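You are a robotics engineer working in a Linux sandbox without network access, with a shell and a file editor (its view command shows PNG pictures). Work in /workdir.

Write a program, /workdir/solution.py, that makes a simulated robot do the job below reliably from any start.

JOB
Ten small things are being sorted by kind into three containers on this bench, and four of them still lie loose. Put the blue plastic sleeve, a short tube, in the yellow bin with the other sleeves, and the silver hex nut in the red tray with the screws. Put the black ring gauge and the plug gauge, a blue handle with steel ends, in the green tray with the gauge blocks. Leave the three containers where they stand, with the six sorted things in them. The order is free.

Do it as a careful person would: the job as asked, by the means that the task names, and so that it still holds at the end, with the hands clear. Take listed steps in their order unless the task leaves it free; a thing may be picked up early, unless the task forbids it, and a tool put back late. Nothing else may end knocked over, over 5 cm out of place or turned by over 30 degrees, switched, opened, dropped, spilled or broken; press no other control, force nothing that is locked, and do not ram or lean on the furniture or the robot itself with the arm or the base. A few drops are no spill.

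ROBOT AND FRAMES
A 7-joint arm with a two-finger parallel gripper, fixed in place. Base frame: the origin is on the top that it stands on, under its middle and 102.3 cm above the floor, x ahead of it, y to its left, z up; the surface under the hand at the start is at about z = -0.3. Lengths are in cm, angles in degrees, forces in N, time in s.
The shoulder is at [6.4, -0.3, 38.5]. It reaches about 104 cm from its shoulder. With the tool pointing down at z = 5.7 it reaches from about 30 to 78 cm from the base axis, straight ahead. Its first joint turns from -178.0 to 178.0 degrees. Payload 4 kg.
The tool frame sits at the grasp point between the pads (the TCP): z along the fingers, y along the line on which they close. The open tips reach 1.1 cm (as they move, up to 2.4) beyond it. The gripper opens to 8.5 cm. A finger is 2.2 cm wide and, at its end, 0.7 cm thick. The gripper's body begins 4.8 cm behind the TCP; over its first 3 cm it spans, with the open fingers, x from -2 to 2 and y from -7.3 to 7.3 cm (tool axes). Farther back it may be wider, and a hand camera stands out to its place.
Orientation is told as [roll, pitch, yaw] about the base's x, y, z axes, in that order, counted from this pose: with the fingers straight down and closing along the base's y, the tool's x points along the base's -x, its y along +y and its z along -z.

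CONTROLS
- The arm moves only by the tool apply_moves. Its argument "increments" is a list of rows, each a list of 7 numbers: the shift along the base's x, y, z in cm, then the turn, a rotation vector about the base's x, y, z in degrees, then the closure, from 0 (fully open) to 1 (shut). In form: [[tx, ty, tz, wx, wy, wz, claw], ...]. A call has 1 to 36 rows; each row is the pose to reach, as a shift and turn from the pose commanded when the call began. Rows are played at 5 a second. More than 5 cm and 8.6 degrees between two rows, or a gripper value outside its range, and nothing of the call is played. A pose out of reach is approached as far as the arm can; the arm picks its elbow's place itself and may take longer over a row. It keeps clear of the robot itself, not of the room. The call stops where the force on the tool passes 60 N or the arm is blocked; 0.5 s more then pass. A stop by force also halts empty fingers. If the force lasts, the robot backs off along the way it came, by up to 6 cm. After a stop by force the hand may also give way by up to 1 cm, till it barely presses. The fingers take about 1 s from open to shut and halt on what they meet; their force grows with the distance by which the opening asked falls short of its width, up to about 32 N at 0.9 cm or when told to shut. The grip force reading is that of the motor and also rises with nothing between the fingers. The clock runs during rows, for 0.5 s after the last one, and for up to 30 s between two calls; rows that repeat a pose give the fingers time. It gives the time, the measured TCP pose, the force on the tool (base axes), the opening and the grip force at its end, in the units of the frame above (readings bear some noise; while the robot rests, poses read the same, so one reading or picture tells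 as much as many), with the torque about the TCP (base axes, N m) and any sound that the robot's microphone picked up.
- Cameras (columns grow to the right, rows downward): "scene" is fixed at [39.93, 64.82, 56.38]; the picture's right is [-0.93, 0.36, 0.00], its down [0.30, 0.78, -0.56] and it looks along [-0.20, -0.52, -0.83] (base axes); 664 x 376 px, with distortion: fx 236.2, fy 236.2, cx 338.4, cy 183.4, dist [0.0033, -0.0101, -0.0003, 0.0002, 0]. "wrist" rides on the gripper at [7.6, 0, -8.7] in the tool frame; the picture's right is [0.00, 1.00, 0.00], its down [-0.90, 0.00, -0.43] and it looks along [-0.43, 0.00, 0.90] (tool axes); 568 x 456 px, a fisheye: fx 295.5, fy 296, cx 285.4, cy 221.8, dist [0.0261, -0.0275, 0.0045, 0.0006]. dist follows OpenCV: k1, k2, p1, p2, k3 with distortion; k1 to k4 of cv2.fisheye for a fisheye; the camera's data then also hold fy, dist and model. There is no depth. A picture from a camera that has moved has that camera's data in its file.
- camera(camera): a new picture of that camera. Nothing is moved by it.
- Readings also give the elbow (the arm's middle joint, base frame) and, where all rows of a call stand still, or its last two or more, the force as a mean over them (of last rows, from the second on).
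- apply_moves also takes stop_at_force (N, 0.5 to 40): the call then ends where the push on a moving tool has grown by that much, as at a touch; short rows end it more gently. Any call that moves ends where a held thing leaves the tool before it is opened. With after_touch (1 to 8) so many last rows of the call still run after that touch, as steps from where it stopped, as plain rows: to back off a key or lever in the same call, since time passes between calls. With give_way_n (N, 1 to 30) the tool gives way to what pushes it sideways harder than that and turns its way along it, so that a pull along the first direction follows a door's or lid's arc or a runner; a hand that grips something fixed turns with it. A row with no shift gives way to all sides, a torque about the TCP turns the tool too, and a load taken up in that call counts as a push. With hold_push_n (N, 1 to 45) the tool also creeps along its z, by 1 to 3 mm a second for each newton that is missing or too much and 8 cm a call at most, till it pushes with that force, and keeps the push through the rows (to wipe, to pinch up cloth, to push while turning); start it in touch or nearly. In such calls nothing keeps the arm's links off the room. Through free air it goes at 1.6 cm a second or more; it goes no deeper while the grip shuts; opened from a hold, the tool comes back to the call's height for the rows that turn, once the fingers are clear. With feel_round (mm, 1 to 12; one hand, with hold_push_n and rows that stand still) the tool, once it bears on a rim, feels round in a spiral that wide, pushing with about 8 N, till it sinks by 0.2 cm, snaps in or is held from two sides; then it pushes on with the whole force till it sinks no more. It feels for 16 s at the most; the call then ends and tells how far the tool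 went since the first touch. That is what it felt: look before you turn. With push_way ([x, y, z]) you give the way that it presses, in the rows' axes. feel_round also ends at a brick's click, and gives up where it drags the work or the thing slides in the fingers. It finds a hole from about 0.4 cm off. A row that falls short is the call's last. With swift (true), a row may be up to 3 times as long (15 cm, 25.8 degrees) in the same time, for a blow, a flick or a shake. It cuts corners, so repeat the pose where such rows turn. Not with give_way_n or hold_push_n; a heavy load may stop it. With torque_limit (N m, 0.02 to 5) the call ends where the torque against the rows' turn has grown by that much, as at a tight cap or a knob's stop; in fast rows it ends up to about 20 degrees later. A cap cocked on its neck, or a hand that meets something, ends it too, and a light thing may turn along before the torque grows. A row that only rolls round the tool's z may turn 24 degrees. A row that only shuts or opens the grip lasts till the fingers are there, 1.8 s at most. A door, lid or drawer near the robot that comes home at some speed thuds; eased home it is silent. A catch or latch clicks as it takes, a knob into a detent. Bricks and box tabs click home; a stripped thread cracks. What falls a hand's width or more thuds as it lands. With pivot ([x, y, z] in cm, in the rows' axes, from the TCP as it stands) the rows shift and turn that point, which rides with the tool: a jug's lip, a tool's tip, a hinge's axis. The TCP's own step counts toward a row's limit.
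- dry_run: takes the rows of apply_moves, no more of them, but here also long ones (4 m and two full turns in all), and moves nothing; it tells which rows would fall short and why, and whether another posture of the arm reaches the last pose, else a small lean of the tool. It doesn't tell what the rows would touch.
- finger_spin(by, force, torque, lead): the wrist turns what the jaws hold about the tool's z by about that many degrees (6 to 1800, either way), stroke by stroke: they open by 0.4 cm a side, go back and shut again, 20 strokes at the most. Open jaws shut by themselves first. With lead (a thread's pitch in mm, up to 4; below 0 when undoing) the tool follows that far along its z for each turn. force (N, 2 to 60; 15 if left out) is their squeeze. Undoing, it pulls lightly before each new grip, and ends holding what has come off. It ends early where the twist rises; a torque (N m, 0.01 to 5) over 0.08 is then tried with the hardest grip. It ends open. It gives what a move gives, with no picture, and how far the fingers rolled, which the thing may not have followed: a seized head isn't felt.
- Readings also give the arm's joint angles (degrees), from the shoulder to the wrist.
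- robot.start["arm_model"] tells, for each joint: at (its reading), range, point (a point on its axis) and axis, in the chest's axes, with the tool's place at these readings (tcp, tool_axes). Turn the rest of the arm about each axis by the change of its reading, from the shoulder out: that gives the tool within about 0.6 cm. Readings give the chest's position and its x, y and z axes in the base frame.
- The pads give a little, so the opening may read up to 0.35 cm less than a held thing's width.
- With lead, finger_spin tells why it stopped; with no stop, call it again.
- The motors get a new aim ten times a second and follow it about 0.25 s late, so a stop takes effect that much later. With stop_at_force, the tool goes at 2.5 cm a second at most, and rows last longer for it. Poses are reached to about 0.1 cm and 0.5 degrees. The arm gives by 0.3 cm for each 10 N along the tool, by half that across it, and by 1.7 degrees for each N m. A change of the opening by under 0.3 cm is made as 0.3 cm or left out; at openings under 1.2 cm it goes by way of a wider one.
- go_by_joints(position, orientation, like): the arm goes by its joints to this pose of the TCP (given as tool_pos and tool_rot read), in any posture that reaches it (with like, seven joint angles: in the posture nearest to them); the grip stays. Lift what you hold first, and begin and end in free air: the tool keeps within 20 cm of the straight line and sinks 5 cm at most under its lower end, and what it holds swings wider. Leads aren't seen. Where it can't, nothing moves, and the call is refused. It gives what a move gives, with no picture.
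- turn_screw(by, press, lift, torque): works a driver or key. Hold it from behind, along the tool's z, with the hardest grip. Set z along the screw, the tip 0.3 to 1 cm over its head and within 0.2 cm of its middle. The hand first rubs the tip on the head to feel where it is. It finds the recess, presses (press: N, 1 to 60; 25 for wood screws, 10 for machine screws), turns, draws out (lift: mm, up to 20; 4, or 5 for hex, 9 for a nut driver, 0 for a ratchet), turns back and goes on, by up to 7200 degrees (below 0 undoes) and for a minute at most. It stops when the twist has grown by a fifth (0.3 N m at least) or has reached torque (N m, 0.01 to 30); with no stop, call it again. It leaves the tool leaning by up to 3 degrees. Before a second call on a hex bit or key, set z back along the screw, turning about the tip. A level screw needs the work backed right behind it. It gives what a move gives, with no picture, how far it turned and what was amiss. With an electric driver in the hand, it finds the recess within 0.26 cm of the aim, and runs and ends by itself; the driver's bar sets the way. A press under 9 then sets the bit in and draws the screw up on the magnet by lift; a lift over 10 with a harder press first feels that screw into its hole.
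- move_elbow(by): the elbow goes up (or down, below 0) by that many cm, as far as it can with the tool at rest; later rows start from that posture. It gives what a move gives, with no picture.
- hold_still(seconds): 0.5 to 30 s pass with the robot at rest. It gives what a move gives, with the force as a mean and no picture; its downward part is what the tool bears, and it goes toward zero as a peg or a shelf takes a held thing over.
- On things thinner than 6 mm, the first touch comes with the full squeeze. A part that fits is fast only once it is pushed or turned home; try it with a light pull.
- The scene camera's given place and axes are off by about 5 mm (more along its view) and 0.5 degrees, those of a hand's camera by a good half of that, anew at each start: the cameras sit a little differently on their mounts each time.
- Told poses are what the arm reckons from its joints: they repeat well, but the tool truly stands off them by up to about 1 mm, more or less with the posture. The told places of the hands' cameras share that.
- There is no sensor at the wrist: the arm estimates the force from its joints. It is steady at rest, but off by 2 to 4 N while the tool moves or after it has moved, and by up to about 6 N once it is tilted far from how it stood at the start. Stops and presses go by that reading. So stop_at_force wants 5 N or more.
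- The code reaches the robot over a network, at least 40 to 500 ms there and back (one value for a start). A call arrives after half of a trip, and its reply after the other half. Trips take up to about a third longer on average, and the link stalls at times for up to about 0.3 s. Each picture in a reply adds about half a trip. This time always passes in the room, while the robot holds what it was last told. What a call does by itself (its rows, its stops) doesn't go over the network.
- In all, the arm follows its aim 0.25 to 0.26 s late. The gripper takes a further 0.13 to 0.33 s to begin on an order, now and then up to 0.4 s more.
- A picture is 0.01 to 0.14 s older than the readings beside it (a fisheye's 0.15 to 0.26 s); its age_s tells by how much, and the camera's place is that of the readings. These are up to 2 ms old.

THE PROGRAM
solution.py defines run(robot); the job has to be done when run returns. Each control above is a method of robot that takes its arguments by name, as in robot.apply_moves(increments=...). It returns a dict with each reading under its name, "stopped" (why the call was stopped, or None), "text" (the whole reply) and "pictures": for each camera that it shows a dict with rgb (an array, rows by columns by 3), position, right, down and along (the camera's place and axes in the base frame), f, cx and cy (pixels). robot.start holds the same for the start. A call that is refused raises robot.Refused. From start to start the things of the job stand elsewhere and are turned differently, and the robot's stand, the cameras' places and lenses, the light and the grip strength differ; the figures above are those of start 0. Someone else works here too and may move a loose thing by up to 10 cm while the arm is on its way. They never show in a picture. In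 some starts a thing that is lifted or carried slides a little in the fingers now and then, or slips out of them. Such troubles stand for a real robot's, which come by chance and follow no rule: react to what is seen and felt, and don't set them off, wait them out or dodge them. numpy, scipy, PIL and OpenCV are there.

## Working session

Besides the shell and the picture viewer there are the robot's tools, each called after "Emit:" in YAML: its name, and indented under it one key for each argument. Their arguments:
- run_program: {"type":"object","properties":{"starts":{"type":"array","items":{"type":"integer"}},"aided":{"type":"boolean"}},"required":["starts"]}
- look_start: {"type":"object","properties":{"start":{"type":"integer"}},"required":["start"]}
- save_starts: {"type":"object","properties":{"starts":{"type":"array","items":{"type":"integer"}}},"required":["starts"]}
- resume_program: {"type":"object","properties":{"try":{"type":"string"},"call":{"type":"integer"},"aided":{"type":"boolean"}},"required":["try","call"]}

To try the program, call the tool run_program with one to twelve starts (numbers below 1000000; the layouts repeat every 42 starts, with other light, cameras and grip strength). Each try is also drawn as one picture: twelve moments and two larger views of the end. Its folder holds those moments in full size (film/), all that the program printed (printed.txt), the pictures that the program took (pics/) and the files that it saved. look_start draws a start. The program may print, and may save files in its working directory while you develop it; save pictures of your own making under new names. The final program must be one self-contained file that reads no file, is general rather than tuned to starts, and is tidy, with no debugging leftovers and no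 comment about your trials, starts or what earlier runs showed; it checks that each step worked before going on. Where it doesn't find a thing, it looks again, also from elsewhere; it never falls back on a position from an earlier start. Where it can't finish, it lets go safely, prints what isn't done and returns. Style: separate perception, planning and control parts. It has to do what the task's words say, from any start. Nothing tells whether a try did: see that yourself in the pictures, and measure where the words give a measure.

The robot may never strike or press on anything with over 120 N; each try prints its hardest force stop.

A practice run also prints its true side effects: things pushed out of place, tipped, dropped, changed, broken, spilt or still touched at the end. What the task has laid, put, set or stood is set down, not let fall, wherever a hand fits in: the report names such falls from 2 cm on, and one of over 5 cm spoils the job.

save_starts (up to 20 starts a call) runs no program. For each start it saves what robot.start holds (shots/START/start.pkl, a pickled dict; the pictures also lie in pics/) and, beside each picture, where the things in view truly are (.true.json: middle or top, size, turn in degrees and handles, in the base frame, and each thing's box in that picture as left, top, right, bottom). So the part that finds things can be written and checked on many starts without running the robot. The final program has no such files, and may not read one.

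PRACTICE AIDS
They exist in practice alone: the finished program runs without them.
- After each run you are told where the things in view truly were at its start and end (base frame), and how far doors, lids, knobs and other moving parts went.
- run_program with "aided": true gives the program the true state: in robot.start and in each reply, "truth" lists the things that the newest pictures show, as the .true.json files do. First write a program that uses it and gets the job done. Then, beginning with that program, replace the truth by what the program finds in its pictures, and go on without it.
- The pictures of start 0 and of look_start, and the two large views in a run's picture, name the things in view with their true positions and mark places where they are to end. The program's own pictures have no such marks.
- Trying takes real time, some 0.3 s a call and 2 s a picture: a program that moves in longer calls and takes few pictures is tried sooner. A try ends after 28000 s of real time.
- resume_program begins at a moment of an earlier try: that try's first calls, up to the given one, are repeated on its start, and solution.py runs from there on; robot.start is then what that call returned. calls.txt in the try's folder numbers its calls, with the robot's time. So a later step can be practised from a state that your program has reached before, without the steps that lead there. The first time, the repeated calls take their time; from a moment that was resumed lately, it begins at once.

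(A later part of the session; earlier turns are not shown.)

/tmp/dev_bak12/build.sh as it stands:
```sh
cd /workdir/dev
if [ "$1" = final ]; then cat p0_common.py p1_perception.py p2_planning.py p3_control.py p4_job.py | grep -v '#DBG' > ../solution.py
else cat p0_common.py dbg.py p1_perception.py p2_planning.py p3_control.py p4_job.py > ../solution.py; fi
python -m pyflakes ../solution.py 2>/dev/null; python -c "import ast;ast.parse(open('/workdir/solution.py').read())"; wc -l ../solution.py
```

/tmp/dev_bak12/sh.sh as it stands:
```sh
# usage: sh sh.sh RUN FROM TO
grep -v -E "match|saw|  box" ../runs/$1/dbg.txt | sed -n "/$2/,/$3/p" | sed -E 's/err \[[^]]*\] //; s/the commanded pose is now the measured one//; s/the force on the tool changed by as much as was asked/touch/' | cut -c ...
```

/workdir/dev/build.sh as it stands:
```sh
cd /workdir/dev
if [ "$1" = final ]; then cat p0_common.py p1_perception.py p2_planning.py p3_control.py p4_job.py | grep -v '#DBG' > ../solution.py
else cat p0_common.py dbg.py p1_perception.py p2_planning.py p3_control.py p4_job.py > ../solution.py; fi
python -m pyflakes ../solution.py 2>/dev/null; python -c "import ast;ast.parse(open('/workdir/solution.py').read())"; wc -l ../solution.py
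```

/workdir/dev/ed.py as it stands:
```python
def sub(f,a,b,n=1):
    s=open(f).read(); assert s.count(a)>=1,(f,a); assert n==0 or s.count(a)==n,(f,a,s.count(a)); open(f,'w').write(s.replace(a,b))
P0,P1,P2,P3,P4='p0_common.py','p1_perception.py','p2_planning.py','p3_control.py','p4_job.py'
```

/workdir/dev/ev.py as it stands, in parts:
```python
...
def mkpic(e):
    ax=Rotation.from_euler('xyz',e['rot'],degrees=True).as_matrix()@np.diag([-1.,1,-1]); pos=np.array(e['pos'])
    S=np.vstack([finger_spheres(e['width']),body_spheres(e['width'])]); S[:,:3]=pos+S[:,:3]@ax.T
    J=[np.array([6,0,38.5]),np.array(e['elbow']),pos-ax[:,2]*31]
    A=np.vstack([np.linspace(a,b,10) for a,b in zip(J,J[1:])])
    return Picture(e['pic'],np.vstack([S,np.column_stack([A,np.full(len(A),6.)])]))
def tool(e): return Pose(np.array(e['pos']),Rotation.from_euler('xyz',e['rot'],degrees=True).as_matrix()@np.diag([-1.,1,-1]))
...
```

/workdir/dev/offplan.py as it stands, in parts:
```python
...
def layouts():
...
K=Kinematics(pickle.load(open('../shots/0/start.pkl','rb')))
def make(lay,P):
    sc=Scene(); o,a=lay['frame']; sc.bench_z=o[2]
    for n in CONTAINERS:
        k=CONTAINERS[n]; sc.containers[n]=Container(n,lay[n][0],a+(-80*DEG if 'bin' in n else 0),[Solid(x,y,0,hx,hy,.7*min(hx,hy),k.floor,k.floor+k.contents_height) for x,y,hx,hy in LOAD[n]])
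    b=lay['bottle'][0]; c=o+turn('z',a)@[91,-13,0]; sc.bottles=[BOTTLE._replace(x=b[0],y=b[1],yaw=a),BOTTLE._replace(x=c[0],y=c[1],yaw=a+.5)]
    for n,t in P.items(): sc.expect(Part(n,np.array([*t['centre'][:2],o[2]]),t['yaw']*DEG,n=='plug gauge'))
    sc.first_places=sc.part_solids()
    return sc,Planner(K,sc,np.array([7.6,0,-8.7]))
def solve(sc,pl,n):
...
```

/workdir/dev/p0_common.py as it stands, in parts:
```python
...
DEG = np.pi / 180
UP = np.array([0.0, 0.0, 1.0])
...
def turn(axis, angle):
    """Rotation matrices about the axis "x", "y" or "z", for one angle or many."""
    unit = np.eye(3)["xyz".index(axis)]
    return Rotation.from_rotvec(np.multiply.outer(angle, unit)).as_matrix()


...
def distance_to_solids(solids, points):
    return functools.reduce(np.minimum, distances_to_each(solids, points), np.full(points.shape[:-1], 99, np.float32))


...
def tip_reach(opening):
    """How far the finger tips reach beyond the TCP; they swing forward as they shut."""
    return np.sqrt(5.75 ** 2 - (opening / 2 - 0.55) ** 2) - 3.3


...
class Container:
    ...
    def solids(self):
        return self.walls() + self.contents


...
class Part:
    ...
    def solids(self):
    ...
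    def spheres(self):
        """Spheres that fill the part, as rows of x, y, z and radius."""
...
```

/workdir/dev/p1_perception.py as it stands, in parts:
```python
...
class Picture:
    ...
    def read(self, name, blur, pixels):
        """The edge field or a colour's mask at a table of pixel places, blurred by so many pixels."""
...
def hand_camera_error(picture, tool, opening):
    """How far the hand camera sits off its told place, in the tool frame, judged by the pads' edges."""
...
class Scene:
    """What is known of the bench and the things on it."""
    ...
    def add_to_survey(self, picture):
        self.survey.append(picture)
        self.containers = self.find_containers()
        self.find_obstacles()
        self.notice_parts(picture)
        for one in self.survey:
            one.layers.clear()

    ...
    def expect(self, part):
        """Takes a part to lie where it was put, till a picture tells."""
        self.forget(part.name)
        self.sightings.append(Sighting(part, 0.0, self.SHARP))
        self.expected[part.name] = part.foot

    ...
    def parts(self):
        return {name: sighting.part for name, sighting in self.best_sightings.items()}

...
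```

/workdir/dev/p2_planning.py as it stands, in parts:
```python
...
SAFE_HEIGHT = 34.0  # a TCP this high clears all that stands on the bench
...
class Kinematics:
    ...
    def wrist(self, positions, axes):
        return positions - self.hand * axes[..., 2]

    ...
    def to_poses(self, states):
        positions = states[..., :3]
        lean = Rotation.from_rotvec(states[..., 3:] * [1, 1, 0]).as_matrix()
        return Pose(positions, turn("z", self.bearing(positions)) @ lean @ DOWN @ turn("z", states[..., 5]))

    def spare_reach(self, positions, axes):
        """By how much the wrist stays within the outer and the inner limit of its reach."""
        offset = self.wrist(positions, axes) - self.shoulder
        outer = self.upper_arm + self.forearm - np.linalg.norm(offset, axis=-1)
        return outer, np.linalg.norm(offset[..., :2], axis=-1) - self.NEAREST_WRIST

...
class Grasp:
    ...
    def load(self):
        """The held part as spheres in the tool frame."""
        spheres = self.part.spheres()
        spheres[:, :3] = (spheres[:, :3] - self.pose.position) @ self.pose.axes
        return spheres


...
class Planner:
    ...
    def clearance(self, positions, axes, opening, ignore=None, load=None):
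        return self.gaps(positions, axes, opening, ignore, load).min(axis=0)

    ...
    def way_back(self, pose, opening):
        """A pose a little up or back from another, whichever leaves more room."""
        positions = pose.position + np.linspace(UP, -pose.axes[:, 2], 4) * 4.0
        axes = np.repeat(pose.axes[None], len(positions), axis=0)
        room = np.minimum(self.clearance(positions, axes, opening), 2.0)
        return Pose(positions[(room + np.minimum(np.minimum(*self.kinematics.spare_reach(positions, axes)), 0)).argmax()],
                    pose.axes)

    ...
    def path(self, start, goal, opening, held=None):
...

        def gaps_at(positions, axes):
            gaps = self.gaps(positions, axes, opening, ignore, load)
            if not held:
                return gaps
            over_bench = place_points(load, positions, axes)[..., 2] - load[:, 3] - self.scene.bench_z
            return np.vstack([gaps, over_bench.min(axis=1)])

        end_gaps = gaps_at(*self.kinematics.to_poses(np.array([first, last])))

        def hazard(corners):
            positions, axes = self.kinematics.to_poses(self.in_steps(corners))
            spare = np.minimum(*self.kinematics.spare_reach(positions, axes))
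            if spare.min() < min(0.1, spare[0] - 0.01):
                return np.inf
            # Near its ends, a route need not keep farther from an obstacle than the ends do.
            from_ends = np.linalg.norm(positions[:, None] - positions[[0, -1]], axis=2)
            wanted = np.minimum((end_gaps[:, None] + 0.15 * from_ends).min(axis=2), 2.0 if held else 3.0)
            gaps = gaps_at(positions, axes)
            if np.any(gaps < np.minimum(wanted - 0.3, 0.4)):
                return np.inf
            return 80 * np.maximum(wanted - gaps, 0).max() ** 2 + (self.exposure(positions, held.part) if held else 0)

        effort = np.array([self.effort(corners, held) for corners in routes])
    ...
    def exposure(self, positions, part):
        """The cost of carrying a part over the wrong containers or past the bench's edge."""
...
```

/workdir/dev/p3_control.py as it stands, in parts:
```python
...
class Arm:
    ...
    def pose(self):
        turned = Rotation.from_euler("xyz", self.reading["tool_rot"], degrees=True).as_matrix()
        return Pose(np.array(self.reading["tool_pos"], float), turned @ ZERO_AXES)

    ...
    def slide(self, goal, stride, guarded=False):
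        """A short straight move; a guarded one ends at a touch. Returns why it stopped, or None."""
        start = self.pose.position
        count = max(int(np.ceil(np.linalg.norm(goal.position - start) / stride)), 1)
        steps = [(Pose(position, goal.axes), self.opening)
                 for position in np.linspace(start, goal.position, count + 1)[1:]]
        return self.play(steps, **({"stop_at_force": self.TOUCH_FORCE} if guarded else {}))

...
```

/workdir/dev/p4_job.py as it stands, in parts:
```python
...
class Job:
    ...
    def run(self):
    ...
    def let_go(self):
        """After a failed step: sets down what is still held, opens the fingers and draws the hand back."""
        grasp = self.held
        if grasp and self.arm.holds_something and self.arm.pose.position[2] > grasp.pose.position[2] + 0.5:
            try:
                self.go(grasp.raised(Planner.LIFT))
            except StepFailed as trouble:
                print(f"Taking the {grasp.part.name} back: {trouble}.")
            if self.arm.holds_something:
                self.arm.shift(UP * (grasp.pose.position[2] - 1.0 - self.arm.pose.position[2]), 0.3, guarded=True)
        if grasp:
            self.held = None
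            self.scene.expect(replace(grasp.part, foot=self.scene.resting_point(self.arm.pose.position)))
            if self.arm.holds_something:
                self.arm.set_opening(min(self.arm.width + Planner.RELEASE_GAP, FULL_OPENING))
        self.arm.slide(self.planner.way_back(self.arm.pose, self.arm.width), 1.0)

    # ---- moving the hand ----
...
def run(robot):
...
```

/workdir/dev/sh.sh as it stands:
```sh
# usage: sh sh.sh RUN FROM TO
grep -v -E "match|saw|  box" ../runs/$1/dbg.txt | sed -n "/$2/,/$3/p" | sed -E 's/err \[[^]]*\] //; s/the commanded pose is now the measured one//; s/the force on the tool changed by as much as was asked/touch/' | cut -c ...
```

```bash
cd /workdir/dev && grep -E "SCENE|PLAN|FAILED|LOOK plug" ../runs/011_start70/dbg.txt | cut -c1-150; cat offplan.py | head -50; grep -n "" ../runs/011_start70/calls.txt | sed -n '1,3p;60,110p' | cut -c1-60 | tr '\n' ';'
```

```text
SCENE z -0.71 bottles (22.2 39.5 y6 12.2x6.4) tall true [([22.4, 39.4, 12.8], -174.0, -0.7)]
SCENE yellow bin [53.3 32.8 -0.7] 107 (-7.3 0.0 y-90 4.8x4.8) (7.3 -0.1 y-90 4.6x4.8)
SCENE red tray [56.7  3.1 -0.7] 6 (5.7 -3.6 y0 3.0x2.8) (4.9 3.9 y84 5.0x3.0)
SCENE green tray [82.  29.  -0.7] 6 (8.2 -2.9 y0 4.0x3.0) (8.2 3.2 y-90 1.6x4.0)
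PLAN sleeve [30.0, 0.0, 0.0, 0.0, 0.0, 6.2, 0.0]  place 0.37 [53.3 32.8 -0.3]
PLAN hex nut [0.0, 35.0, 0.0, 0.0, 0.0, 5.4, 0.6]  place 0.14 [53.6  3.7 -0.2]
LOOK plug gauge [103.5  31.1  -0.7] True 0.79
FAILED plug gauge the hand can't get at it
PLAN ring gauge [70.0, -20.0, 0.0, 0.0, 0.0, 8.3, 0.2]  place 1.78 [76.  29.4 -0.2]
LOOK plug gauge [103.5  30.9  -0.7] True 0.86
FAILED plug gauge the hand can't get at it
LOOK plug gauge [103.5  31.   -0.7] True 0.85
FAILED plug gauge the hand can't get at it
import sys,time,pickle,resource,tracemalloc; sys.path.insert(0,'..')
import solution; solution.log=lambda *a:0
from solution import *
import ds,glob,json,os
def layouts():
    if os.path.exists('L.pkl'): return pickle.load(open('L.pkl','rb'))
    out={}
    for d in sorted(glob.glob('../runs/0*')):
        s=int(d.split('start')[1])%42
        if not os.path.exists(d+'/log.json'): continue
        LG=json.load(open(d+'/log.json')); lay=ds.layout([t for l in LG for t in l['truth']]); P={}
        if lay is None: continue
        for l in LG[::-1]: P.update(ds.parts(l['truth'],lay))
        if len(P)==4: out[s]=(lay,P)
    pickle.dump(out,open('L.pkl','wb')); return out
LOAD={'yellow bin':[(7,0,2.4,2.4),(-7,0,2.4,2.4)],'red tray':[(-5.2,-3.9,1.5,2.5),(-5.8,3.6,1.7,1.5)],'green tray':[(-8,-3,2.1,.8),(-8,3,2.1,1.6)]}
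K=Kinematics(pickle.load(open('../shots/0/start.pkl','rb')))
def make(lay,P):
    sc=Scene(); o,a=lay['frame']; sc.bench_z=o[2]
    for n in CONTAINERS:
        k=CONTAINERS[n]; sc.containers[n]=Container(n,lay[n][0],a+(-80*DEG if 'bin' in n else 0),[Solid(x,y,0,hx,hy,.7*min(hx,hy),k.floor,k.floor+k.contents_height) for x,y,hx,hy in LOAD[n]])
    b=lay['bottle'][0]; c=o+turn('z',a)@[91,-13,0]; sc.bottles=[BOTTLE._replace(x=b[0],y=b[1],yaw=a),BOTTLE._replace(x=c[0],y=c[1],yaw=a+.5)]
    for n,t in P.items(): sc.expect(Part(n,np.array([*t['centre'][:2],o[2]]),t['yaw']*DEG,n=='plug gauge'))
    sc.first_places=sc.part_solids()
    return sc,Planner(K,sc,np.array([7.6,0,-8.7]))
def solve(sc,pl,n):
    notes=[]
    for k in range(4):
        part=sc.parts[n]; v=pl.view(part.middle,24,sc.bench_z+10)
        if v is None: return 'noview',notes
        tr=pl.transfer(part,sc.containers[part.kind.home]); plan=tr or pl.relocation(part)
        if plan is None: return 'noplan',notes
        g,p=plan; notes.append((round(float(g.cost),1),round(float(p.cost),1))+('D',)*(not tr))
        if pl.path(v,g.raised(5),g.opening) is None: return 'noapproach',notes
        if tr and pl.path(g.raised(3),p.hover(),g.width,g) is None: return 'nocarry',notes
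        sc.expect(p.part)
        v=pl.view(p.part.middle,24,sc.bench_z+10)
        if v is None or pl.path(p.hover(),v,p.opening) is None: return 'noexit',notes
        if tr: return 'ok',notes
    return 'loop',notes
if __name__=='__main__':
    L=layouts(); rng=np.random.default_rng(int(sys.argv[1])); cnt={}
    for it in range(int(sys.argv[2])):
        s=rng.choice(list(L)); n=rng.choice(list(PARTS)); sc,pl=make(*L[s]); p=sc.parts[n]; o,a=L[s][0]['frame']
        q=replace(p,foot=p.foot+turn('z',rng.uniform(0,7))[:,0]*rng.uniform(4,10),yaw=rng.uniform(0,7),lying=p.lying or (n=='sleeve' and rng.random()<.3))
        S=q.spheres(); l=(q.foot-o)@turn('z',a)
        if (distance_to_solids(STAND+sc.clutter+sc.part_solids(n)+[c.block() for c in sc.containers.values()],S[:,:3])-S[:,3]).min()<.5 or l[1]<-32 or l[0]<-26: continue
        sc.expect(q); t=time.time(); r,notes=solve(sc,pl,n); cnt[r]=cnt.get(r,0)+1
        if r!='ok' or time.time()-t>12: print(s,n,q.foot[:2].round(1),'yaw',round(q.yaw/DEG),'ly'*int(q.lying),'r %.0f'%np.hypot(q.foot[0]-6,q.foot[1]),'loc',l[:2].round(),r,notes,'%.0fs'%(time.time()-t),flush=True)
    print(len(L),cnt,resource.getrusage(0).ru_maxrss//1024)
1:1 1.0 s apply_moves;2:2 4.3 s apply_moves;3:3 4.3 s camera;60:60 135.2 s apply_moves;61:61 137.2 s apply_moves;62:62 137.4 s camera;63:63 143.3 s apply_moves;64:64 143.7 s camera;65:65 146.1 s apply_moves;66:66 148.8 s apply_moves;67:67 149.1 s camera;68:68 151.6 s apply_moves;69:69 153.9 s apply_moves;70:70 154.2 s camera;71:71 157.3 s apply_moves;72:72 158.7 s apply_moves;73:73 160.6 s apply_moves;74:74 163.4 s apply_moves;75:75 165.5 s apply_moves;76:76 168.0 s apply_moves;77:77 169.6 s apply_moves;78:78 171.0 s apply_moves;79:79 172.6 s apply_moves;80:80 174.1 s apply_moves;81:81 174.4 s camera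;82:82 177.4 s apply_moves;83:83 177.7 s camera;84:84 180.9 s apply_moves;85:85 181.2 s camera;86:86 184.6 s apply_moves;87:87 184.8 s camera;88:88 189.5 s apply_moves;89:89 189.9 s camera;90:90 192.3 s apply_moves;91:91 194.9 s apply_moves;92:92 195.2 s camera;93:93 198.2 s apply_moves;94:94 198.5 s camera;95:95 201.8 s apply_moves;96:96 202.0 s camera;97:97 206.8 s apply_moves;98:98 207.2 s camera;99:99 209.7 s apply_moves;100:100 212.6 s apply_moves;101:101 212.9 s camera;102:102 216.2 s apply_moves;103:103 216.4 s camera;104:104 219.8 s apply_moves;105:105 220.1 s camera;
```

```bash
cd /workdir/dev && python - <<'EOF'
import cv2,glob,os
fs=sorted(glob.glob('../runs/011_start70/pics/*wrist.png'))
cv2.imwrite('m1.png',cv2.imread(fs[-4])); print(len(fs),fs[-4])
EOF
```

```text
30 ../runs/011_start70/pics/123_wrist.png
```

View /workdir/dev/m1.png

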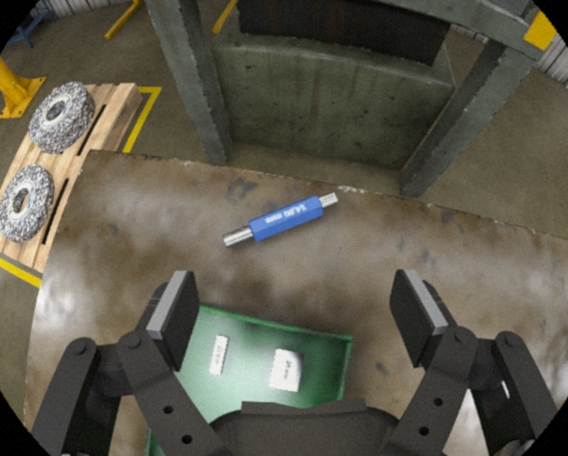

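```bash
cd /workdir/dev && sh build.sh && rm -f L.pkl && cat > t15.py <<'EOF'
from offplan import *
L=layouts(); print(sorted(L)); print(K.shoulder,K.upper_arm+K.forearm,K.hand)
sc,pl=make(*L[28]); p=sc.parts['plug gauge']; u=turn('z',p.yaw)[:,0]; n=turn('z',p.yaw)[:,1]; p=replace(p,foot=p.foot-.5*u); print(p)
sc.expect(replace(sc.parts['ring gauge'],foot=np.array([76,29.4,-.2])))
for s,h in((3.2,1.9),(4.5,1.65),(5.2,1.65),(6,1.65)):
    c=p.foot+s*u+UP*h; out=[]
    for lean in (55,60,65,70):
        ax=K.to_poses(np.array([*c,0,-lean*DEG,0])).axes; pos=c-ax@[-1.1,0,tip_reach(0)]
        out.append((lean,round(float(K.spare_reach(pos,ax)[0]),2),round(float(pl.clearance(pos[None],ax[None],0,p.name)[0]),2),round(float(pl.clearance(pos[None]+2.5*n,ax[None],0,p.name)[0]),2)))
    print(s,out)
for k,dy in ((3,0),(4,0),(5,0),(3,15),(4,15),(2,30),(3,30),(2,45),(4,-15),(5,-15)):
    q=replace(p,foot=p.foot+n*1.1*k,yaw=p.yaw+dy*DEG); sc.expect(q)
    print(k,dy,'r %.1f'%np.hypot(q.foot[0]-6,q.foot[1]),'wall %.1f'%(distance_to_solids(sc.solids(p.name),q.spheres()[:,:3]).min()-1.1),solve(sc,pl,p.name))
EOF
python t15.py
```

```text
1890 ../solution.py
[0, 1, 2, 3, 4, 5, 6, 7, 8, 9, 10, 11, 12, 13, 14, 15, 16, 17, 18, 19, 20, 21, 22, 23, 24, 25, 26, 27, 28, 29]
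[ 6.000e+00 -1.000e-02  3.849e+01] 73.52070240684915 30.950027463638868
Part(name='plug gauge', foot=array([103.4213938 ,  30.91697778,  -0.7       ]), yaw=2.2689280275926285, lying=True, perch=0, rim=0)
3.2 [(55, -2.78, 3.05, 1.75), (60, -1.77, 2.41, 1.35), (65, -1.11, 1.75, 0.96), (70, -0.81, 1.09, 0.59)]
4.5 [(55, -2.4, 2.6, 1.13), (60, -1.4, 1.99, 0.72), (65, -0.75, 1.37, 0.31), (70, -0.46, 0.75, -0.09)]
5.2 [(55, -2.17, 2.29, 0.97), (60, -1.17, 1.92, 0.57), (65, -0.53, 1.37, 0.17), (70, -0.24, 0.75, -0.23)]
6 [(55, -1.91, 1.93, 0.87), (60, -0.92, 1.55, 0.51), (65, -0.27, 1.2, 0.15), (70, 0.01, 0.75, -0.24)]
3 0 r 99.2 wall 2.6 ('noplan', [])
4 0 r 98.2 wall 1.7 ('noplan', [])
5 0 r 97.1 wall 0.8 ('noplan', [])
3 15 r 99.2 wall 1.5 ('noplan', [])
4 15 r 98.2 wall 0.6 ('noplan', [])
2 30 r 100.2 wall 1.6 ('noplan', [])
3 30 r 99.2 wall 0.7 ('noplan', [])
2 45 r 100.2 wall 1.2 ('noplan', [])
4 -15 r 98.2 wall 3.0 ('noplan', [])
5 -15 r 97.1 wall 2.1 ('noplan', [])
```

Emit:
run_program:
  starts: [100,101,102,103,104,105,106,107]
  aided: true

```text
start 100: the program ran to its end; ended at 286 s after 134 calls; force stops 0; side effects: none; picture: runs/014_start100/film.png
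truly, at the start (base frame, cm): protective sleeve middle [29.5, 17.7, 2.0], turned 36.0 degrees; yellow parts bin top [25.8, 53.1, -0.3], turned -126.0 degrees; hex nut middle [17.4, 21.2, 0.1], turned 147.0 degrees; reject tray top [46.4, 31.4, -0.2], turned -136.0 degrees; ring gauge middle [26.2, 74.2, 0.3], turned 10.0 degrees; pass tray top [50.9, 67.3, -0.2], turned -136.0 degrees; plug gauge middle [42.7, 87.0, 0.3], turned 68.0 degrees; spray bottle trigger middle [-0.2, 42.3, 21.9], turned to -0.0 degrees (shut 0.0, open 20.0); spray bottle middle [-2.8, 39.8, 12.8], turned -136.0 degrees; parts bin middle [25.8, 53.1, 3.6], turned -126.0 degrees; protective sleeve middle [20.1, 57.3, 2.4], turned -136.0 degrees; protective sleeve middle [31.4, 49.0, 2.4], turned -136.0 degrees; cap screw middle [47.1, 38.1, 0.8], turned -136.0 degrees
truly, at the end (base frame, cm): protective sleeve middle [25.0, 52.6, 2.4], turned -2.0 degrees; yellow parts bin top [25.8, 53.1, -0.3], turned -126.0 degrees; hex nut middle [45.0, 30.2, 0.6], turned 167.0 degrees; reject tray top [46.4, 31.4, -0.2], turned -136.0 degrees; ring gauge middle [51.1, 70.4, 0.8], turned 15.0 degrees; pass tray top [50.9, 67.3, -0.2], turned -136.0 degrees; plug gauge middle [48.5, 65.0, 0.8], turned -2.0 degrees; reject tray middle [46.4, 31.4, 0.5], turned -136.0 degrees; cap screw middle [52.8, 32.6, 2.0], turned -136.0 degrees; cap screw middle [47.1, 38.1, 0.8], turned -136.0 degrees; protective sleeve middle [31.4, 49.0, 2.4], turned -136.0 degrees; parts bin middle [25.8, 53.1, 3.6], turned -126.0 degrees
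truly, parts that move: spray bottle trigger turns from 0 (shut) to 20 (open) degrees: -0 at the start, -0 to -0 on the way, -0 at the end
The sleeve: the move was stopped: stopped in row 5: the held thing left the tool; the commanded pose is now the measured one.
The sleeve: it didn't come up with the hand.
The ring gauge: it didn't come up with the hand.

start 101: the program ran to its end; ended at 267 s after 149 calls; force stops 0; side effects: none; picture: runs/014_start101/film.png
truly, at the start (base frame, cm): protective sleeve middle [33.7, 6.5, 1.8], turned 124.0 degrees; yellow parts bin top [51.7, -10.4, -0.5], turned 141.0 degrees; hex nut middle [34.4, -15.6, -0.1], turned 110.0 degrees; reject tray top [29.1, -30.1, -0.4], turned 131.0 degrees; ring gauge middle [85.9, -31.6, 0.1], turned 125.0 degrees; pass tray top [64.8, -36.2, -0.4], turned 131.0 degrees; plug gauge middle [76.4, -23.4, 0.1], turned 81.0 degrees; parts bin middle [51.7, -10.4, 3.4], turned 141.0 degrees; protective sleeve middle [47.3, -15.9, 2.2], turned 131.0 degrees; protective sleeve middle [56.1, -5.0, 2.2], turned 131.0 degrees; spray bottle trigger middle [42.0, 16.0, 21.7], turned to -0.0 degrees (shut 0.0, open 20.0); cap screw middle [35.8, -31.1, 0.6], turned 131.0 degrees; pass tray middle [64.8, -36.2, 0.3], turned 131.0 degrees; spray bottle middle [39.6, 18.7, 12.6], turned 131.0 degrees; reject tray middle [29.1, -30.1, 0.3], turned 131.0 degrees; cap screw middle [30.1, -36.6, 1.8], turned 131.0 degrees
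truly, at the end (base frame, cm): protective sleeve middle [51.9, -10.3, 2.2], turned 54.0 degrees; yellow parts bin top [51.7, -10.4, -0.5], turned 141.0 degrees; hex nut middle [27.6, -28.4, 0.4], turned 151.0 degrees; reject tray top [29.1, -30.1, -0.4], turned 131.0 degrees; ring gauge middle [64.8, -37.5, 0.6], turned 74.0 degrees; pass tray top [64.8, -36.2, -0.4], turned 131.0 degrees; plug gauge middle [60.7, -31.9, 0.6], turned -169.0 degrees; cap screw middle [30.1, -36.6, 1.8], turned 131.0 degrees; cap screw middle [35.8, -31.1, 0.6], turned 131.0 degrees; reject tray middle [29.1, -30.1, 0.3], turned 131.0 degrees; protective sleeve middle [47.3, -15.9, 2.2], turned 131.0 degrees; parts bin middle [51.7, -10.4, 3.4], turned 141.0 degrees
truly, parts that move: spray bottle trigger turns from 0 (shut) to 20 (open) degrees: -0 at the start, -0 to -0 on the way, -0 at the end
The hex nut: it no longer lies where it was seen.
The hex nut: it no longer lies where it was seen.
The hex nut: the move was stopped: stopped in row 5: the held thing left the tool; the commanded pose is now the measured one.
The hex nut: the move was stopped: stopped in row 7: the held thing left the tool; the commanded pose is now the measured one.
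The ring gauge: the move was stopped: stopped in row 6: the held thing left the tool; the commanded pose is now the measured one.

start 102: the program ran to its end; ended at 189 s after 98 calls; force stops 0; side effects: none; picture: runs/014_start102/film.png
truly, at the start (base frame, cm): protective sleeve middle [61.2, 18.7, 2.5], turned -73.0 degrees; yellow parts bin top [48.4, -4.8, 0.2], turned 57.0 degrees; hex nut middle [49.8, 29.7, 0.6], turned -148.0 degrees; reject tray top [26.4, 15.6, 0.3], turned 47.0 degrees; ring gauge middle [41.8, -25.8, 0.8], turned -76.0 degrees; pass tray top [24.2, -20.6, 0.3], turned 47.0 degrees; plug gauge middle [24.7, -45.0, 0.8], turned 148.0 degrees; spray bottle trigger middle [73.6, 7.6, 22.4], turned to -0.0 degrees (shut 0.0, open 20.0); parts bin middle [48.4, -4.8, 4.1], turned 57.0 degrees; protective sleeve middle [42.5, -1.0, 2.9], turned 47.0 degrees; protective sleeve middle [54.2, -8.6, 2.9], turned 47.0 degrees; spray bottle middle [76.1, 10.3, 13.3], turned 47.0 degrees; cap screw middle [26.1, 8.9, 1.3], turned 47.0 degrees; reject tray middle [26.4, 15.6, 1.0], turned 47.0 degrees
truly, at the end (base frame, cm): protective sleeve middle [48.4, -4.6, 2.9], turned -83.0 degrees; yellow parts bin top [48.4, -4.8, 0.2], turned 57.0 degrees; hex nut middle [30.3, 18.7, 1.1], turned -138.0 degrees; reject tray top [26.4, 15.6, 0.3], turned 47.0 degrees; ring gauge middle [25.8, -21.7, 1.3], turned -106.0 degrees; pass tray top [24.2, -20.6, 0.3], turned 47.0 degrees; plug gauge middle [27.8, -15.9, 1.3], turned 168.0 degrees; cap screw middle [20.1, 13.9, 2.5], turned 47.0 degrees; cap screw middle [26.1, 8.9, 1.3], turned 47.0 degrees; reject tray middle [26.4, 15.6, 1.0], turned 47.0 degrees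; protective sleeve middle [42.5, -1.0, 2.9], turned 47.0 degrees; parts bin middle [48.4, -4.8, 4.1], turned 57.0 degrees
truly, parts that move: spray bottle trigger turns from 0 (shut) to 20 (open) degrees: -0 at the start, -0 to -0 on the way, -0 at the end

start 103: the program ran to its end; ended at 47 s after 23 calls; force stops 0; side effects: none; picture: runs/014_start103/film.png
truly, at the start (base frame, cm): protective sleeve middle [7.5, 26.9, 1.9], turned 143.0 degrees; yellow parts bin top [24.7, 61.1, -0.3], turned -126.0 degrees; hex nut middle [4.6, 40.2, 0.0], turned -60.0 degrees; reject tray top [45.6, 39.6, -0.2], turned -136.0 degrees; ring gauge middle [33.9, 80.8, 0.3], turned 159.0 degrees; pass tray top [49.7, 75.6, -0.2], turned -136.0 degrees; spray bottle trigger middle [-1.2, 50.0, 21.8], turned to -0.0 degrees (shut 0.0, open 20.0); spray bottle middle [-3.8, 47.5, 12.8], turned -136.0 degrees; oil can middle [-26.4, 18.8, 8.6], turned -106.0 degrees
truly, at the end (base frame, cm): protective sleeve middle [7.5, 26.9, 1.9], turned 143.0 degrees; yellow parts bin top [24.7, 61.1, -0.3], turned -126.0 degrees; hex nut middle [4.6, 40.2, 0.0], turned -60.0 degrees; reject tray top [45.6, 39.6, -0.2], turned -136.0 degrees; ring gauge middle [33.9, 80.8, 0.3], turned 159.0 degrees; pass tray top [49.7, 75.6, -0.2], turned -136.0 degrees; plug gauge middle [39.2, 90.6, 0.2], turned -51.0 degrees
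truly, parts that move: spray bottle trigger turns from 0 (shut) to 20 (open) degrees: -0 at the start, -0 to -0 on the way, -0 at the end
Looking around: there is no clear way for the hand.
Looking around: there is no clear way for the hand.
Looking around: there is no clear way for the hand.
Looking around: there is no clear way for the hand.
Looking around: there is no clear way for the hand.
Looking around: there is no clear way for the hand.
Looking around: there is no clear way for the hand.
Looking around: there is no clear way for the hand.
Looking around: there is no clear way for the hand.
Looking around: there is no clear way for the hand.
Looking around: there is no clear way for the hand.
Looking around: there is no clear way for the hand.
Looking around: there is no clear way for the hand.
Looking around: there is no clear way for the hand.
Looking around: there is no clear way for the hand.
Looking around: there is no clear way for the hand.
Stopping: there is no clear way for the hand.
Not done: the sleeve isn't in the yellow bin.
Not done: the hex nut isn't in the red tray.
Not done: the plug gauge isn't in the green tray.
Not done: the ring gauge isn't in the green tray.

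start 104: the program ran to its end; ended at 275 s after 141 calls; force stops 0; side effects: none; picture: runs/014_start104/film.png
truly, at the start (base frame, cm): protective sleeve middle [39.5, 32.6, 2.1], turned -77.0 degrees; yellow parts bin top [57.4, 15.4, -0.2], turned -168.0 degrees; hex nut middle [17.2, 8.3, 0.2], turned -13.0 degrees; reject tray top [58.6, -14.6, -0.1], turned -178.0 degrees; ring gauge middle [95.0, 38.3, 0.4], turned -164.0 degrees; pass tray top [85.6, 9.6, -0.1], turned -178.0 degrees; plug gauge middle [87.6, 37.3, 0.4], turned -99.0 degrees; cap screw middle [64.3, -17.8, 2.1], turned -178.0 degrees; reject tray middle [58.6, -14.6, 0.6], turned -178.0 degrees; cap screw middle [63.5, -10.0, 0.9], turned -178.0 degrees
truly, at the end (base frame, cm): protective sleeve middle [57.3, 15.5, 2.5], turned -23.0 degrees; yellow parts bin top [57.4, 15.4, -0.2], turned -168.0 degrees; hex nut middle [54.8, -15.4, 0.7], turned -53.0 degrees; reject tray top [58.6, -14.6, -0.1], turned -178.0 degrees; ring gauge middle [86.8, 11.7, 0.9], turned -157.0 degrees; pass tray top [85.6, 9.6, -0.1], turned -178.0 degrees; plug gauge middle [82.4, 6.7, 0.9], turned 165.0 degrees; reject tray middle [58.6, -14.6, 0.6], turned -178.0 degrees; cap screw middle [64.3, -17.8, 2.1], turned -178.0 degrees; cap screw middle [63.5, -10.0, 0.9], turned -178.0 degrees; protective sleeve middle [58.9, 8.6, 2.5], turned -178.0 degrees; parts bin middle [57.4, 15.4, 3.7], turned -168.0 degrees; spray bottle trigger middle [30.7, 24.3, 22.0], turned to -0.0 degrees (shut 0.0, open 20.0)
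truly, parts that move: spray bottle trigger turns from 0 (shut) to 20 (open) degrees: -0 at the start, -0 to -0 on the way, -0 at the end
The plug gauge: it didn't come up with the hand.
The plug gauge: it didn't come up with the hand.
The ring gauge: the move was stopped: stopped in row 6: the held thing left the tool; the commanded pose is now the measured one.

start 105: the program ran to its end; ended at 277 s after 127 calls; force stops 0; side effects: none; picture: runs/014_start105/film.png
truly, at the start (base frame, cm): protective sleeve middle [31.1, -0.1, 2.2], turned -106.0 degrees; yellow parts bin top [49.6, -18.6, -0.1], turned 138.0 degrees; hex nut middle [23.9, -18.1, 0.3], turned -98.0 degrees; reject tray top [26.1, -37.3, 0.0], turned 128.0 degrees; ring gauge middle [76.9, -31.3, 0.5], turned 28.0 degrees; pass tray top [61.5, -44.9, 0.0], turned 128.0 degrees; plug gauge middle [85.4, -52.6, 0.5], turned -98.0 degrees; cap screw middle [32.7, -38.5, 1.0], turned 128.0 degrees; protective sleeve middle [45.0, -23.9, 2.6], turned 128.0 degrees; cap screw middle [26.8, -43.8, 2.2], turned 128.0 degrees; reject tray middle [26.1, -37.3, 0.7], turned 128.0 degrees; parts bin middle [49.6, -18.6, 3.8], turned 138.0 degrees; protective sleeve middle [54.2, -13.4, 2.6], turned 128.0 degrees; pass tray middle [61.5, -44.9, 0.7], turned 128.0 degrees; spray bottle trigger middle [41.1, 8.2, 22.1], turned to -0.0 degrees (shut 0.0, open 20.0); gauge block middle [64.1, -53.1, 0.5], turned 128.0 degrees
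truly, at the end (base frame, cm): protective sleeve middle [49.3, -24.6, 2.6], turned 177.0 degrees; yellow parts bin top [49.6, -18.6, -0.1], turned 138.0 degrees; hex nut middle [24.8, -35.6, 0.8], turned -108.0 degrees; reject tray top [26.1, -37.3, 0.0], turned 128.0 degrees; ring gauge middle [63.7, -44.5, 1.0], turned 45.0 degrees; pass tray top [61.5, -44.9, 0.0], turned 128.0 degrees; plug gauge middle [58.5, -41.4, 1.0], turned -100.0 degrees; reject tray middle [26.1, -37.3, 0.7], turned 128.0 degrees; cap screw middle [26.8, -43.8, 2.2], turned 128.0 degrees; cap screw middle [32.7, -38.5, 1.0], turned 128.0 degrees; protective sleeve middle [44.9, -23.8, 2.6], turned 129.0 degrees; parts bin middle [49.6, -18.6, 3.8], turned 138.0 degrees; spray bottle trigger middle [41.1, 8.2, 22.1], turned to -0.0 degrees (shut 0.0, open 20.0)
truly, parts that move: spray bottle trigger turns from 0 (shut) to 20 (open) degrees: -0 at the start, -0 to -0 on the way, -0 at the end
The sleeve: it left the fingers on the way.
The ring gauge: it didn't come up with the hand.

start 106: the program ran to its end; ended at 196 s after 101 calls; force stops 0; side effects: none; picture: runs/014_start106/film.png
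truly, at the start (base frame, cm): protective sleeve middle [19.4, -25.7, 2.5], turned 68.0 degrees; yellow parts bin top [56.2, -23.9, 0.2], turned 149.0 degrees; hex nut middle [12.7, -23.7, 0.6], turned -76.0 degrees; reject tray top [36.4, -46.3, 0.3], turned 139.0 degrees; ring gauge middle [76.5, -23.2, 0.8], turned 65.0 degrees; pass tray top [72.6, -47.6, 0.3], turned 139.0 degrees; plug gauge middle [85.2, -30.7, 0.8], turned -114.0 degrees; spray bottle trigger middle [43.1, 1.1, 22.3], turned to -0.0 degrees (shut 0.0, open 20.0); spray bottle middle [40.3, 3.5, 13.3], turned 139.0 degrees
truly, at the end (base frame, cm): protective sleeve middle [55.7, -23.5, 2.9], turned 49.0 degrees; yellow parts bin top [56.2, -23.9, 0.2], turned 149.0 degrees; hex nut middle [34.9, -44.9, 1.1], turned -46.0 degrees; reject tray top [36.4, -46.3, 0.3], turned 139.0 degrees; ring gauge middle [70.8, -42.4, 1.3], turned 115.0 degrees; pass tray top [72.6, -47.6, 0.3], turned 139.0 degrees; plug gauge middle [68.1, -48.0, 1.3], turned 155.0 degrees; reject tray middle [36.4, -46.3, 1.0], turned 139.0 degrees; cap screw middle [38.2, -52.6, 2.5], turned 139.0 degrees; cap screw middle [43.1, -46.4, 1.3], turned 139.0 degrees; protective sleeve middle [52.6, -29.8, 2.9], turned 139.0 degrees; parts bin middle [56.2, -23.9, 4.1], turned 149.0 degrees
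truly, parts that move: spray bottle trigger turns from 0 (shut) to 20 (open) degrees: -0 at the start, -0 to -0 on the way, -0 at the end

start 107: the program ran to its end; ended at 221 s after 111 calls; force stops 0; side effects: none; picture: runs/014_start107/film.png
truly, at the start (base frame, cm): protective sleeve middle [58.4, 35.7, 2.3], turned -150.0 degrees; yellow parts bin top [51.6, 3.2, 0.1], turned 54.0 degrees; hex nut middle [59.0, 47.7, 0.4], turned -28.0 degrees; reject tray top [30.8, 24.7, 0.2], turned 44.0 degrees; ring gauge middle [41.7, -14.9, 0.7], turned 118.0 degrees; pass tray top [26.7, -11.3, 0.2], turned 44.0 degrees; plug gauge middle [30.2, -33.9, 0.6], turned -97.0 degrees; protective sleeve middle [57.3, -0.9, 2.7], turned 44.0 degrees; parts bin middle [51.6, 3.2, 3.9], turned 54.0 degrees; protective sleeve middle [46.0, 7.3, 2.7], turned 44.0 degrees; pass tray middle [26.7, -11.3, 0.9], turned 44.0 degrees; spray bottle middle [80.2, 16.9, 13.1], turned 44.0 degrees; gauge block middle [23.0, -19.0, 0.6], turned 44.0 degrees; gauge block middle [18.8, -14.7, 0.6], turned 44.0 degrees
truly, at the end (base frame, cm): protective sleeve middle [51.6, 3.6, 2.7], turned 100.0 degrees; yellow parts bin top [51.6, 3.2, 0.1], turned 54.0 degrees; hex nut middle [34.2, 28.3, 0.9], turned -13.0 degrees; reject tray top [30.8, 24.7, 0.2], turned 44.0 degrees; ring gauge middle [27.5, -13.2, 1.2], turned 56.0 degrees; pass tray top [26.7, -11.3, 0.2], turned 44.0 degrees; plug gauge middle [30.9, -7.9, 1.1], turned -6.0 degrees; cap screw middle [24.4, 23.4, 2.4], turned 44.0 degrees; cap screw middle [30.2, 18.0, 1.1], turned 44.0 degrees; reject tray middle [30.8, 24.7, 0.9], turned 44.0 degrees; protective sleeve middle [46.0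, 7.3, 2.7], turned 44.0 degrees; parts bin middle [51.6, 3.2, 3.9], turned 54.0 degrees
truly, parts that move: spray bottle trigger turns from 0 (shut) to 20 (open) degrees: -0 at the start, -0 to -0 on the way, -0 at the end
The hex nut: the move was stopped: stopped in row 8: the held thing left the tool; the commanded pose is now the measured one.
```

```bash
cd /workdir/dev && grep -v -E "saw|  box" ../runs/014_start103/dbg.txt | cut -c1-190 | head -16; grep -E "SCENE|PLAN sleeve" ../runs/014_start105/dbg.txt | cut -c1-170; sh sh.sh 014_start105 "PLAN sleeve" "FAILED" | tail -6; cat > t16.py <<'EOF'
exec(open('ev.py').read())
log=lambda *a:0
E=list(ds.run(sys.argv[1])); err=hand_camera_error(mkpic(E[1]),tool(E[1]),E[1]['width']); sc=Scene()
for k,e in enumerate(E[:int(sys.argv[2])]):
    if e['cam']=='wrist': e['pic']['position']=e['pic']['position']+tool(e).axes@err
    sc.add_to_survey(mkpic(e)); print(k,np.round(sc.bottles,1).tolist(),np.round(sc.tall_things,1).tolist())
EOF
python t16.py 014_start103 2
```

```text
   mv t=1.3 n=2 [-15.22, 43.35, 38.04] err [ 0.01 -0.06  0.04] F [0.4, 0.9, 0.1] w 8.51/8.50 ff 0 [94, 29, -36, 78, 17, 78, 50]  
   mv t=4.7 n=12 [-15.23, 43.44, 37.97] err [-0.01  0.09 -0.07] F [-0.6, -0.1, 0.4] w 8.51/8.50 ff 0 [94, 30, -36, 78, 17, 78, 0]  
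   elbow [-1.8 16.  76.6] [5.29, 20.4, 75.3] [5.29, 20.4, 75.3] 5.9 [93.9, 29.5, -36.4, 78.1, 17.3, 77.9, -0.2] [-15.23, 43.44, 37.99]
   PIC 0 scene
   match yellow [([-33.8, 10.4], 0.28), ([24.9, 61.3], 0.73), ([-14.2, 107.0], 0.6)]
   match red [([-28.9, -16.0], 0.58), ([45.8, 39.7], 0.82)]
   match green [([50.0, 76.0], 0.53)]
   match yellow [([-28.0, 17.1], 0.51), ([-21.0, 101.2], 0.29)]
   PIC 1 wrist
   match yellow [([24.4, 60.8], 0.73), ([1.8, 38.7], 0.18), ([-21.6, 10.0], 0.2)]
   match red [([-30.4, -17.8], 0.43), ([45.8, 39.7], 0.82)]
   match green [([50.5, 77.0], 0.55)]
   match yellow [([-26.8, 17.6], 0.35), ([-4.8, 47.3], 0.44), ([-26.5, 19.3], 0.34)]
SURVEY [-4.8 47.3  8. ] 0.6108652381980153
FAILED look [-4.8 47.3  8. ] there is no clear way for the hand
   mv t=12.6 n=4 [-15.19, 43.43, 42.01] err [ 0.04 -0.01  0.02] F [-0.1, -0.5, 0.0] w 8.51/8.50 ff 0 [92, 29, -41, 72, 19, 85, -1]  
SCENE z -0.4 bottles (38.3 10.8 y-42 12.2x6.4) tall (16.8 29.8 y45 7.9x11.5) true [([38.8, 11.0, 13.0], 128.0, -0.5)]
SCENE yellow bin [ 49.7 -18.8  -0.4] 48 (-7.2 0.0 y-90 4.8x5.0) (7.2 0.0 y-90 4.8x5.0)
SCENE red tray [ 26.3 -37.4  -0.4] 129 (-4.8 -3.8 y86 4.9x3.0) (-5.5 3.6 y-90 2.8x3.0)
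SCENE green tray [ 61.7 -45.1  -0.4] 129 (-8.2 -3.0 y-90 1.6x4.0) (-8.2 3.1 y0 4.0x3.0)
PLAN sleeve [350.0, 15.0, 0.0, 0.0, 0.0, 6.2, 0.2]  place 1.43 [ 48.9 -18.1   0. ]
   mv t=85.1 n=11 [31.51, -0.23, 4.4] F [1.1, -0.2, 0.1] w 6.24/6.20 ff 0 [-6, 50, -4, 128, 5, 17, -12] G 
   mv t=86.5 n=3 [31.51, -0.23, 4.4] F [0.9, -0.2, 0.3] w 3.77/2.40 ff 20 [-6, 50, -4, 128, 5, 17, -12]  
   mv t=88.0 n=3 [31.53, -0.15, 7.46] F [-0.2, 0.2, -0.4] w 3.77/2.40 ff 20 [-8, 45, -6, 128, 5, 22, -12]  
   mv t=92.8 n=19 [49.06, -18.33, 14.81] F [1.0, 0.4, -1.2] w 3.77/2.40 ff 20 [-29, 45, 5, 94, -21, 52, -44]  
   mv t=94.5 n=19 [48.98, -18.3, 12.47] F [0.1, 0.7, -0.3] w 2.44/2.40 ff 0 [-29, 47, 4, 95, -21, 48, -42] G ['stopped in row 5: the held thing left the tool; ']
FAILED sleeve it left the fingers on the way
0 [[-28.0, 17.1, 0.0, 6.1, 3.2, 2.5, -1.0, 27.5]] []
1 [[-4.6, 47.3, 0.7, 6.1, 3.2, 2.5, -1.0, 27.5], [-26.8, 17.4, 1.8, 6.1, 3.2, 2.5, -1.0, 27.5]] []
```

```bash
cd /workdir/dev && python - <<'EOF'
exec(open('ed.py').read())
sub(P2,'''        end_gaps = gaps_at(*self.kinematics.to_poses(np.array([first, last])))
''','''        end_gaps = gaps_at(*self.kinematics.to_poses(np.array([first, last])))
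        # Where the robot seems to stand deep in an obstacle already, the model is too coarse to rule routes out.
        binding = end_gaps[:, 0] > -2.0
''')
sub(P2,'''            if np.any(gaps < np.minimum(wanted - 0.3, 0.4)):
                return np.inf
            return 80 * np.maximum(wanted - gaps, 0).max() ** 2 + (self.exposure(positions, held.part) if held else 0)
''','''            if np.any((gaps < np.minimum(wanted - 0.3, 0.4))[binding]):
                return np.inf
            lacking = np.maximum(wanted - gaps, 0).max(axis=1)
            return 80 * lacking @ lacking + (self.exposure(positions, held.part) if held else 0)
''')
sub(P4,'''        self.arm.slide(self.planner.way_back(self.arm.pose, self.arm.width), 1.0)
''','''        if self.arm.pose.position[2] < SAFE_HEIGHT + 8:
            self.arm.slide(self.planner.way_back(self.arm.pose, self.arm.width), 1.0)
''')
EOF
sh build.sh; python - <<'EOF'
import pickle,glob,numpy as np
out=[]
for f in sorted(glob.glob('/workdir/shots/*/start.pkl'),key=lambda f:int(f.split('/')[-2])):
    d=pickle.load(open(f,'rb')); p=d['tool_pos']; out.append('%s:%.0f/%.0f/%.0f'%(f.split('/')[-2],np.degrees(np.arctan2(p[1],p[0]-6)),np.hypot(p[0]-6,p[1]),p[2]))
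print(*out)
EOF
```

```text
1894 ../solution.py
0:59/43/35 1:-96/46/35 2:-59/49/36 3:-15/43/33 4:-83/49/27 5:-26/37/27 6:89/45/33 7:-55/49/28 8:-83/45/32 9:-7/48/27 10:79/45/30 11:-46/50/29 12:-9/52/27 13:-8/48/31 14:49/48/34 15:92/44/32 16:98/46/36 17:-69/46/29 18:20/49/30 19:68/42/31 20:24/49/36 21:-7/48/36 22:-65/41/36 23:3/44/33 24:-4/40/36 25:5/48/35 26:-28/49/33 27:11/48/32 28:12/42/37 29:-8/48/28
```

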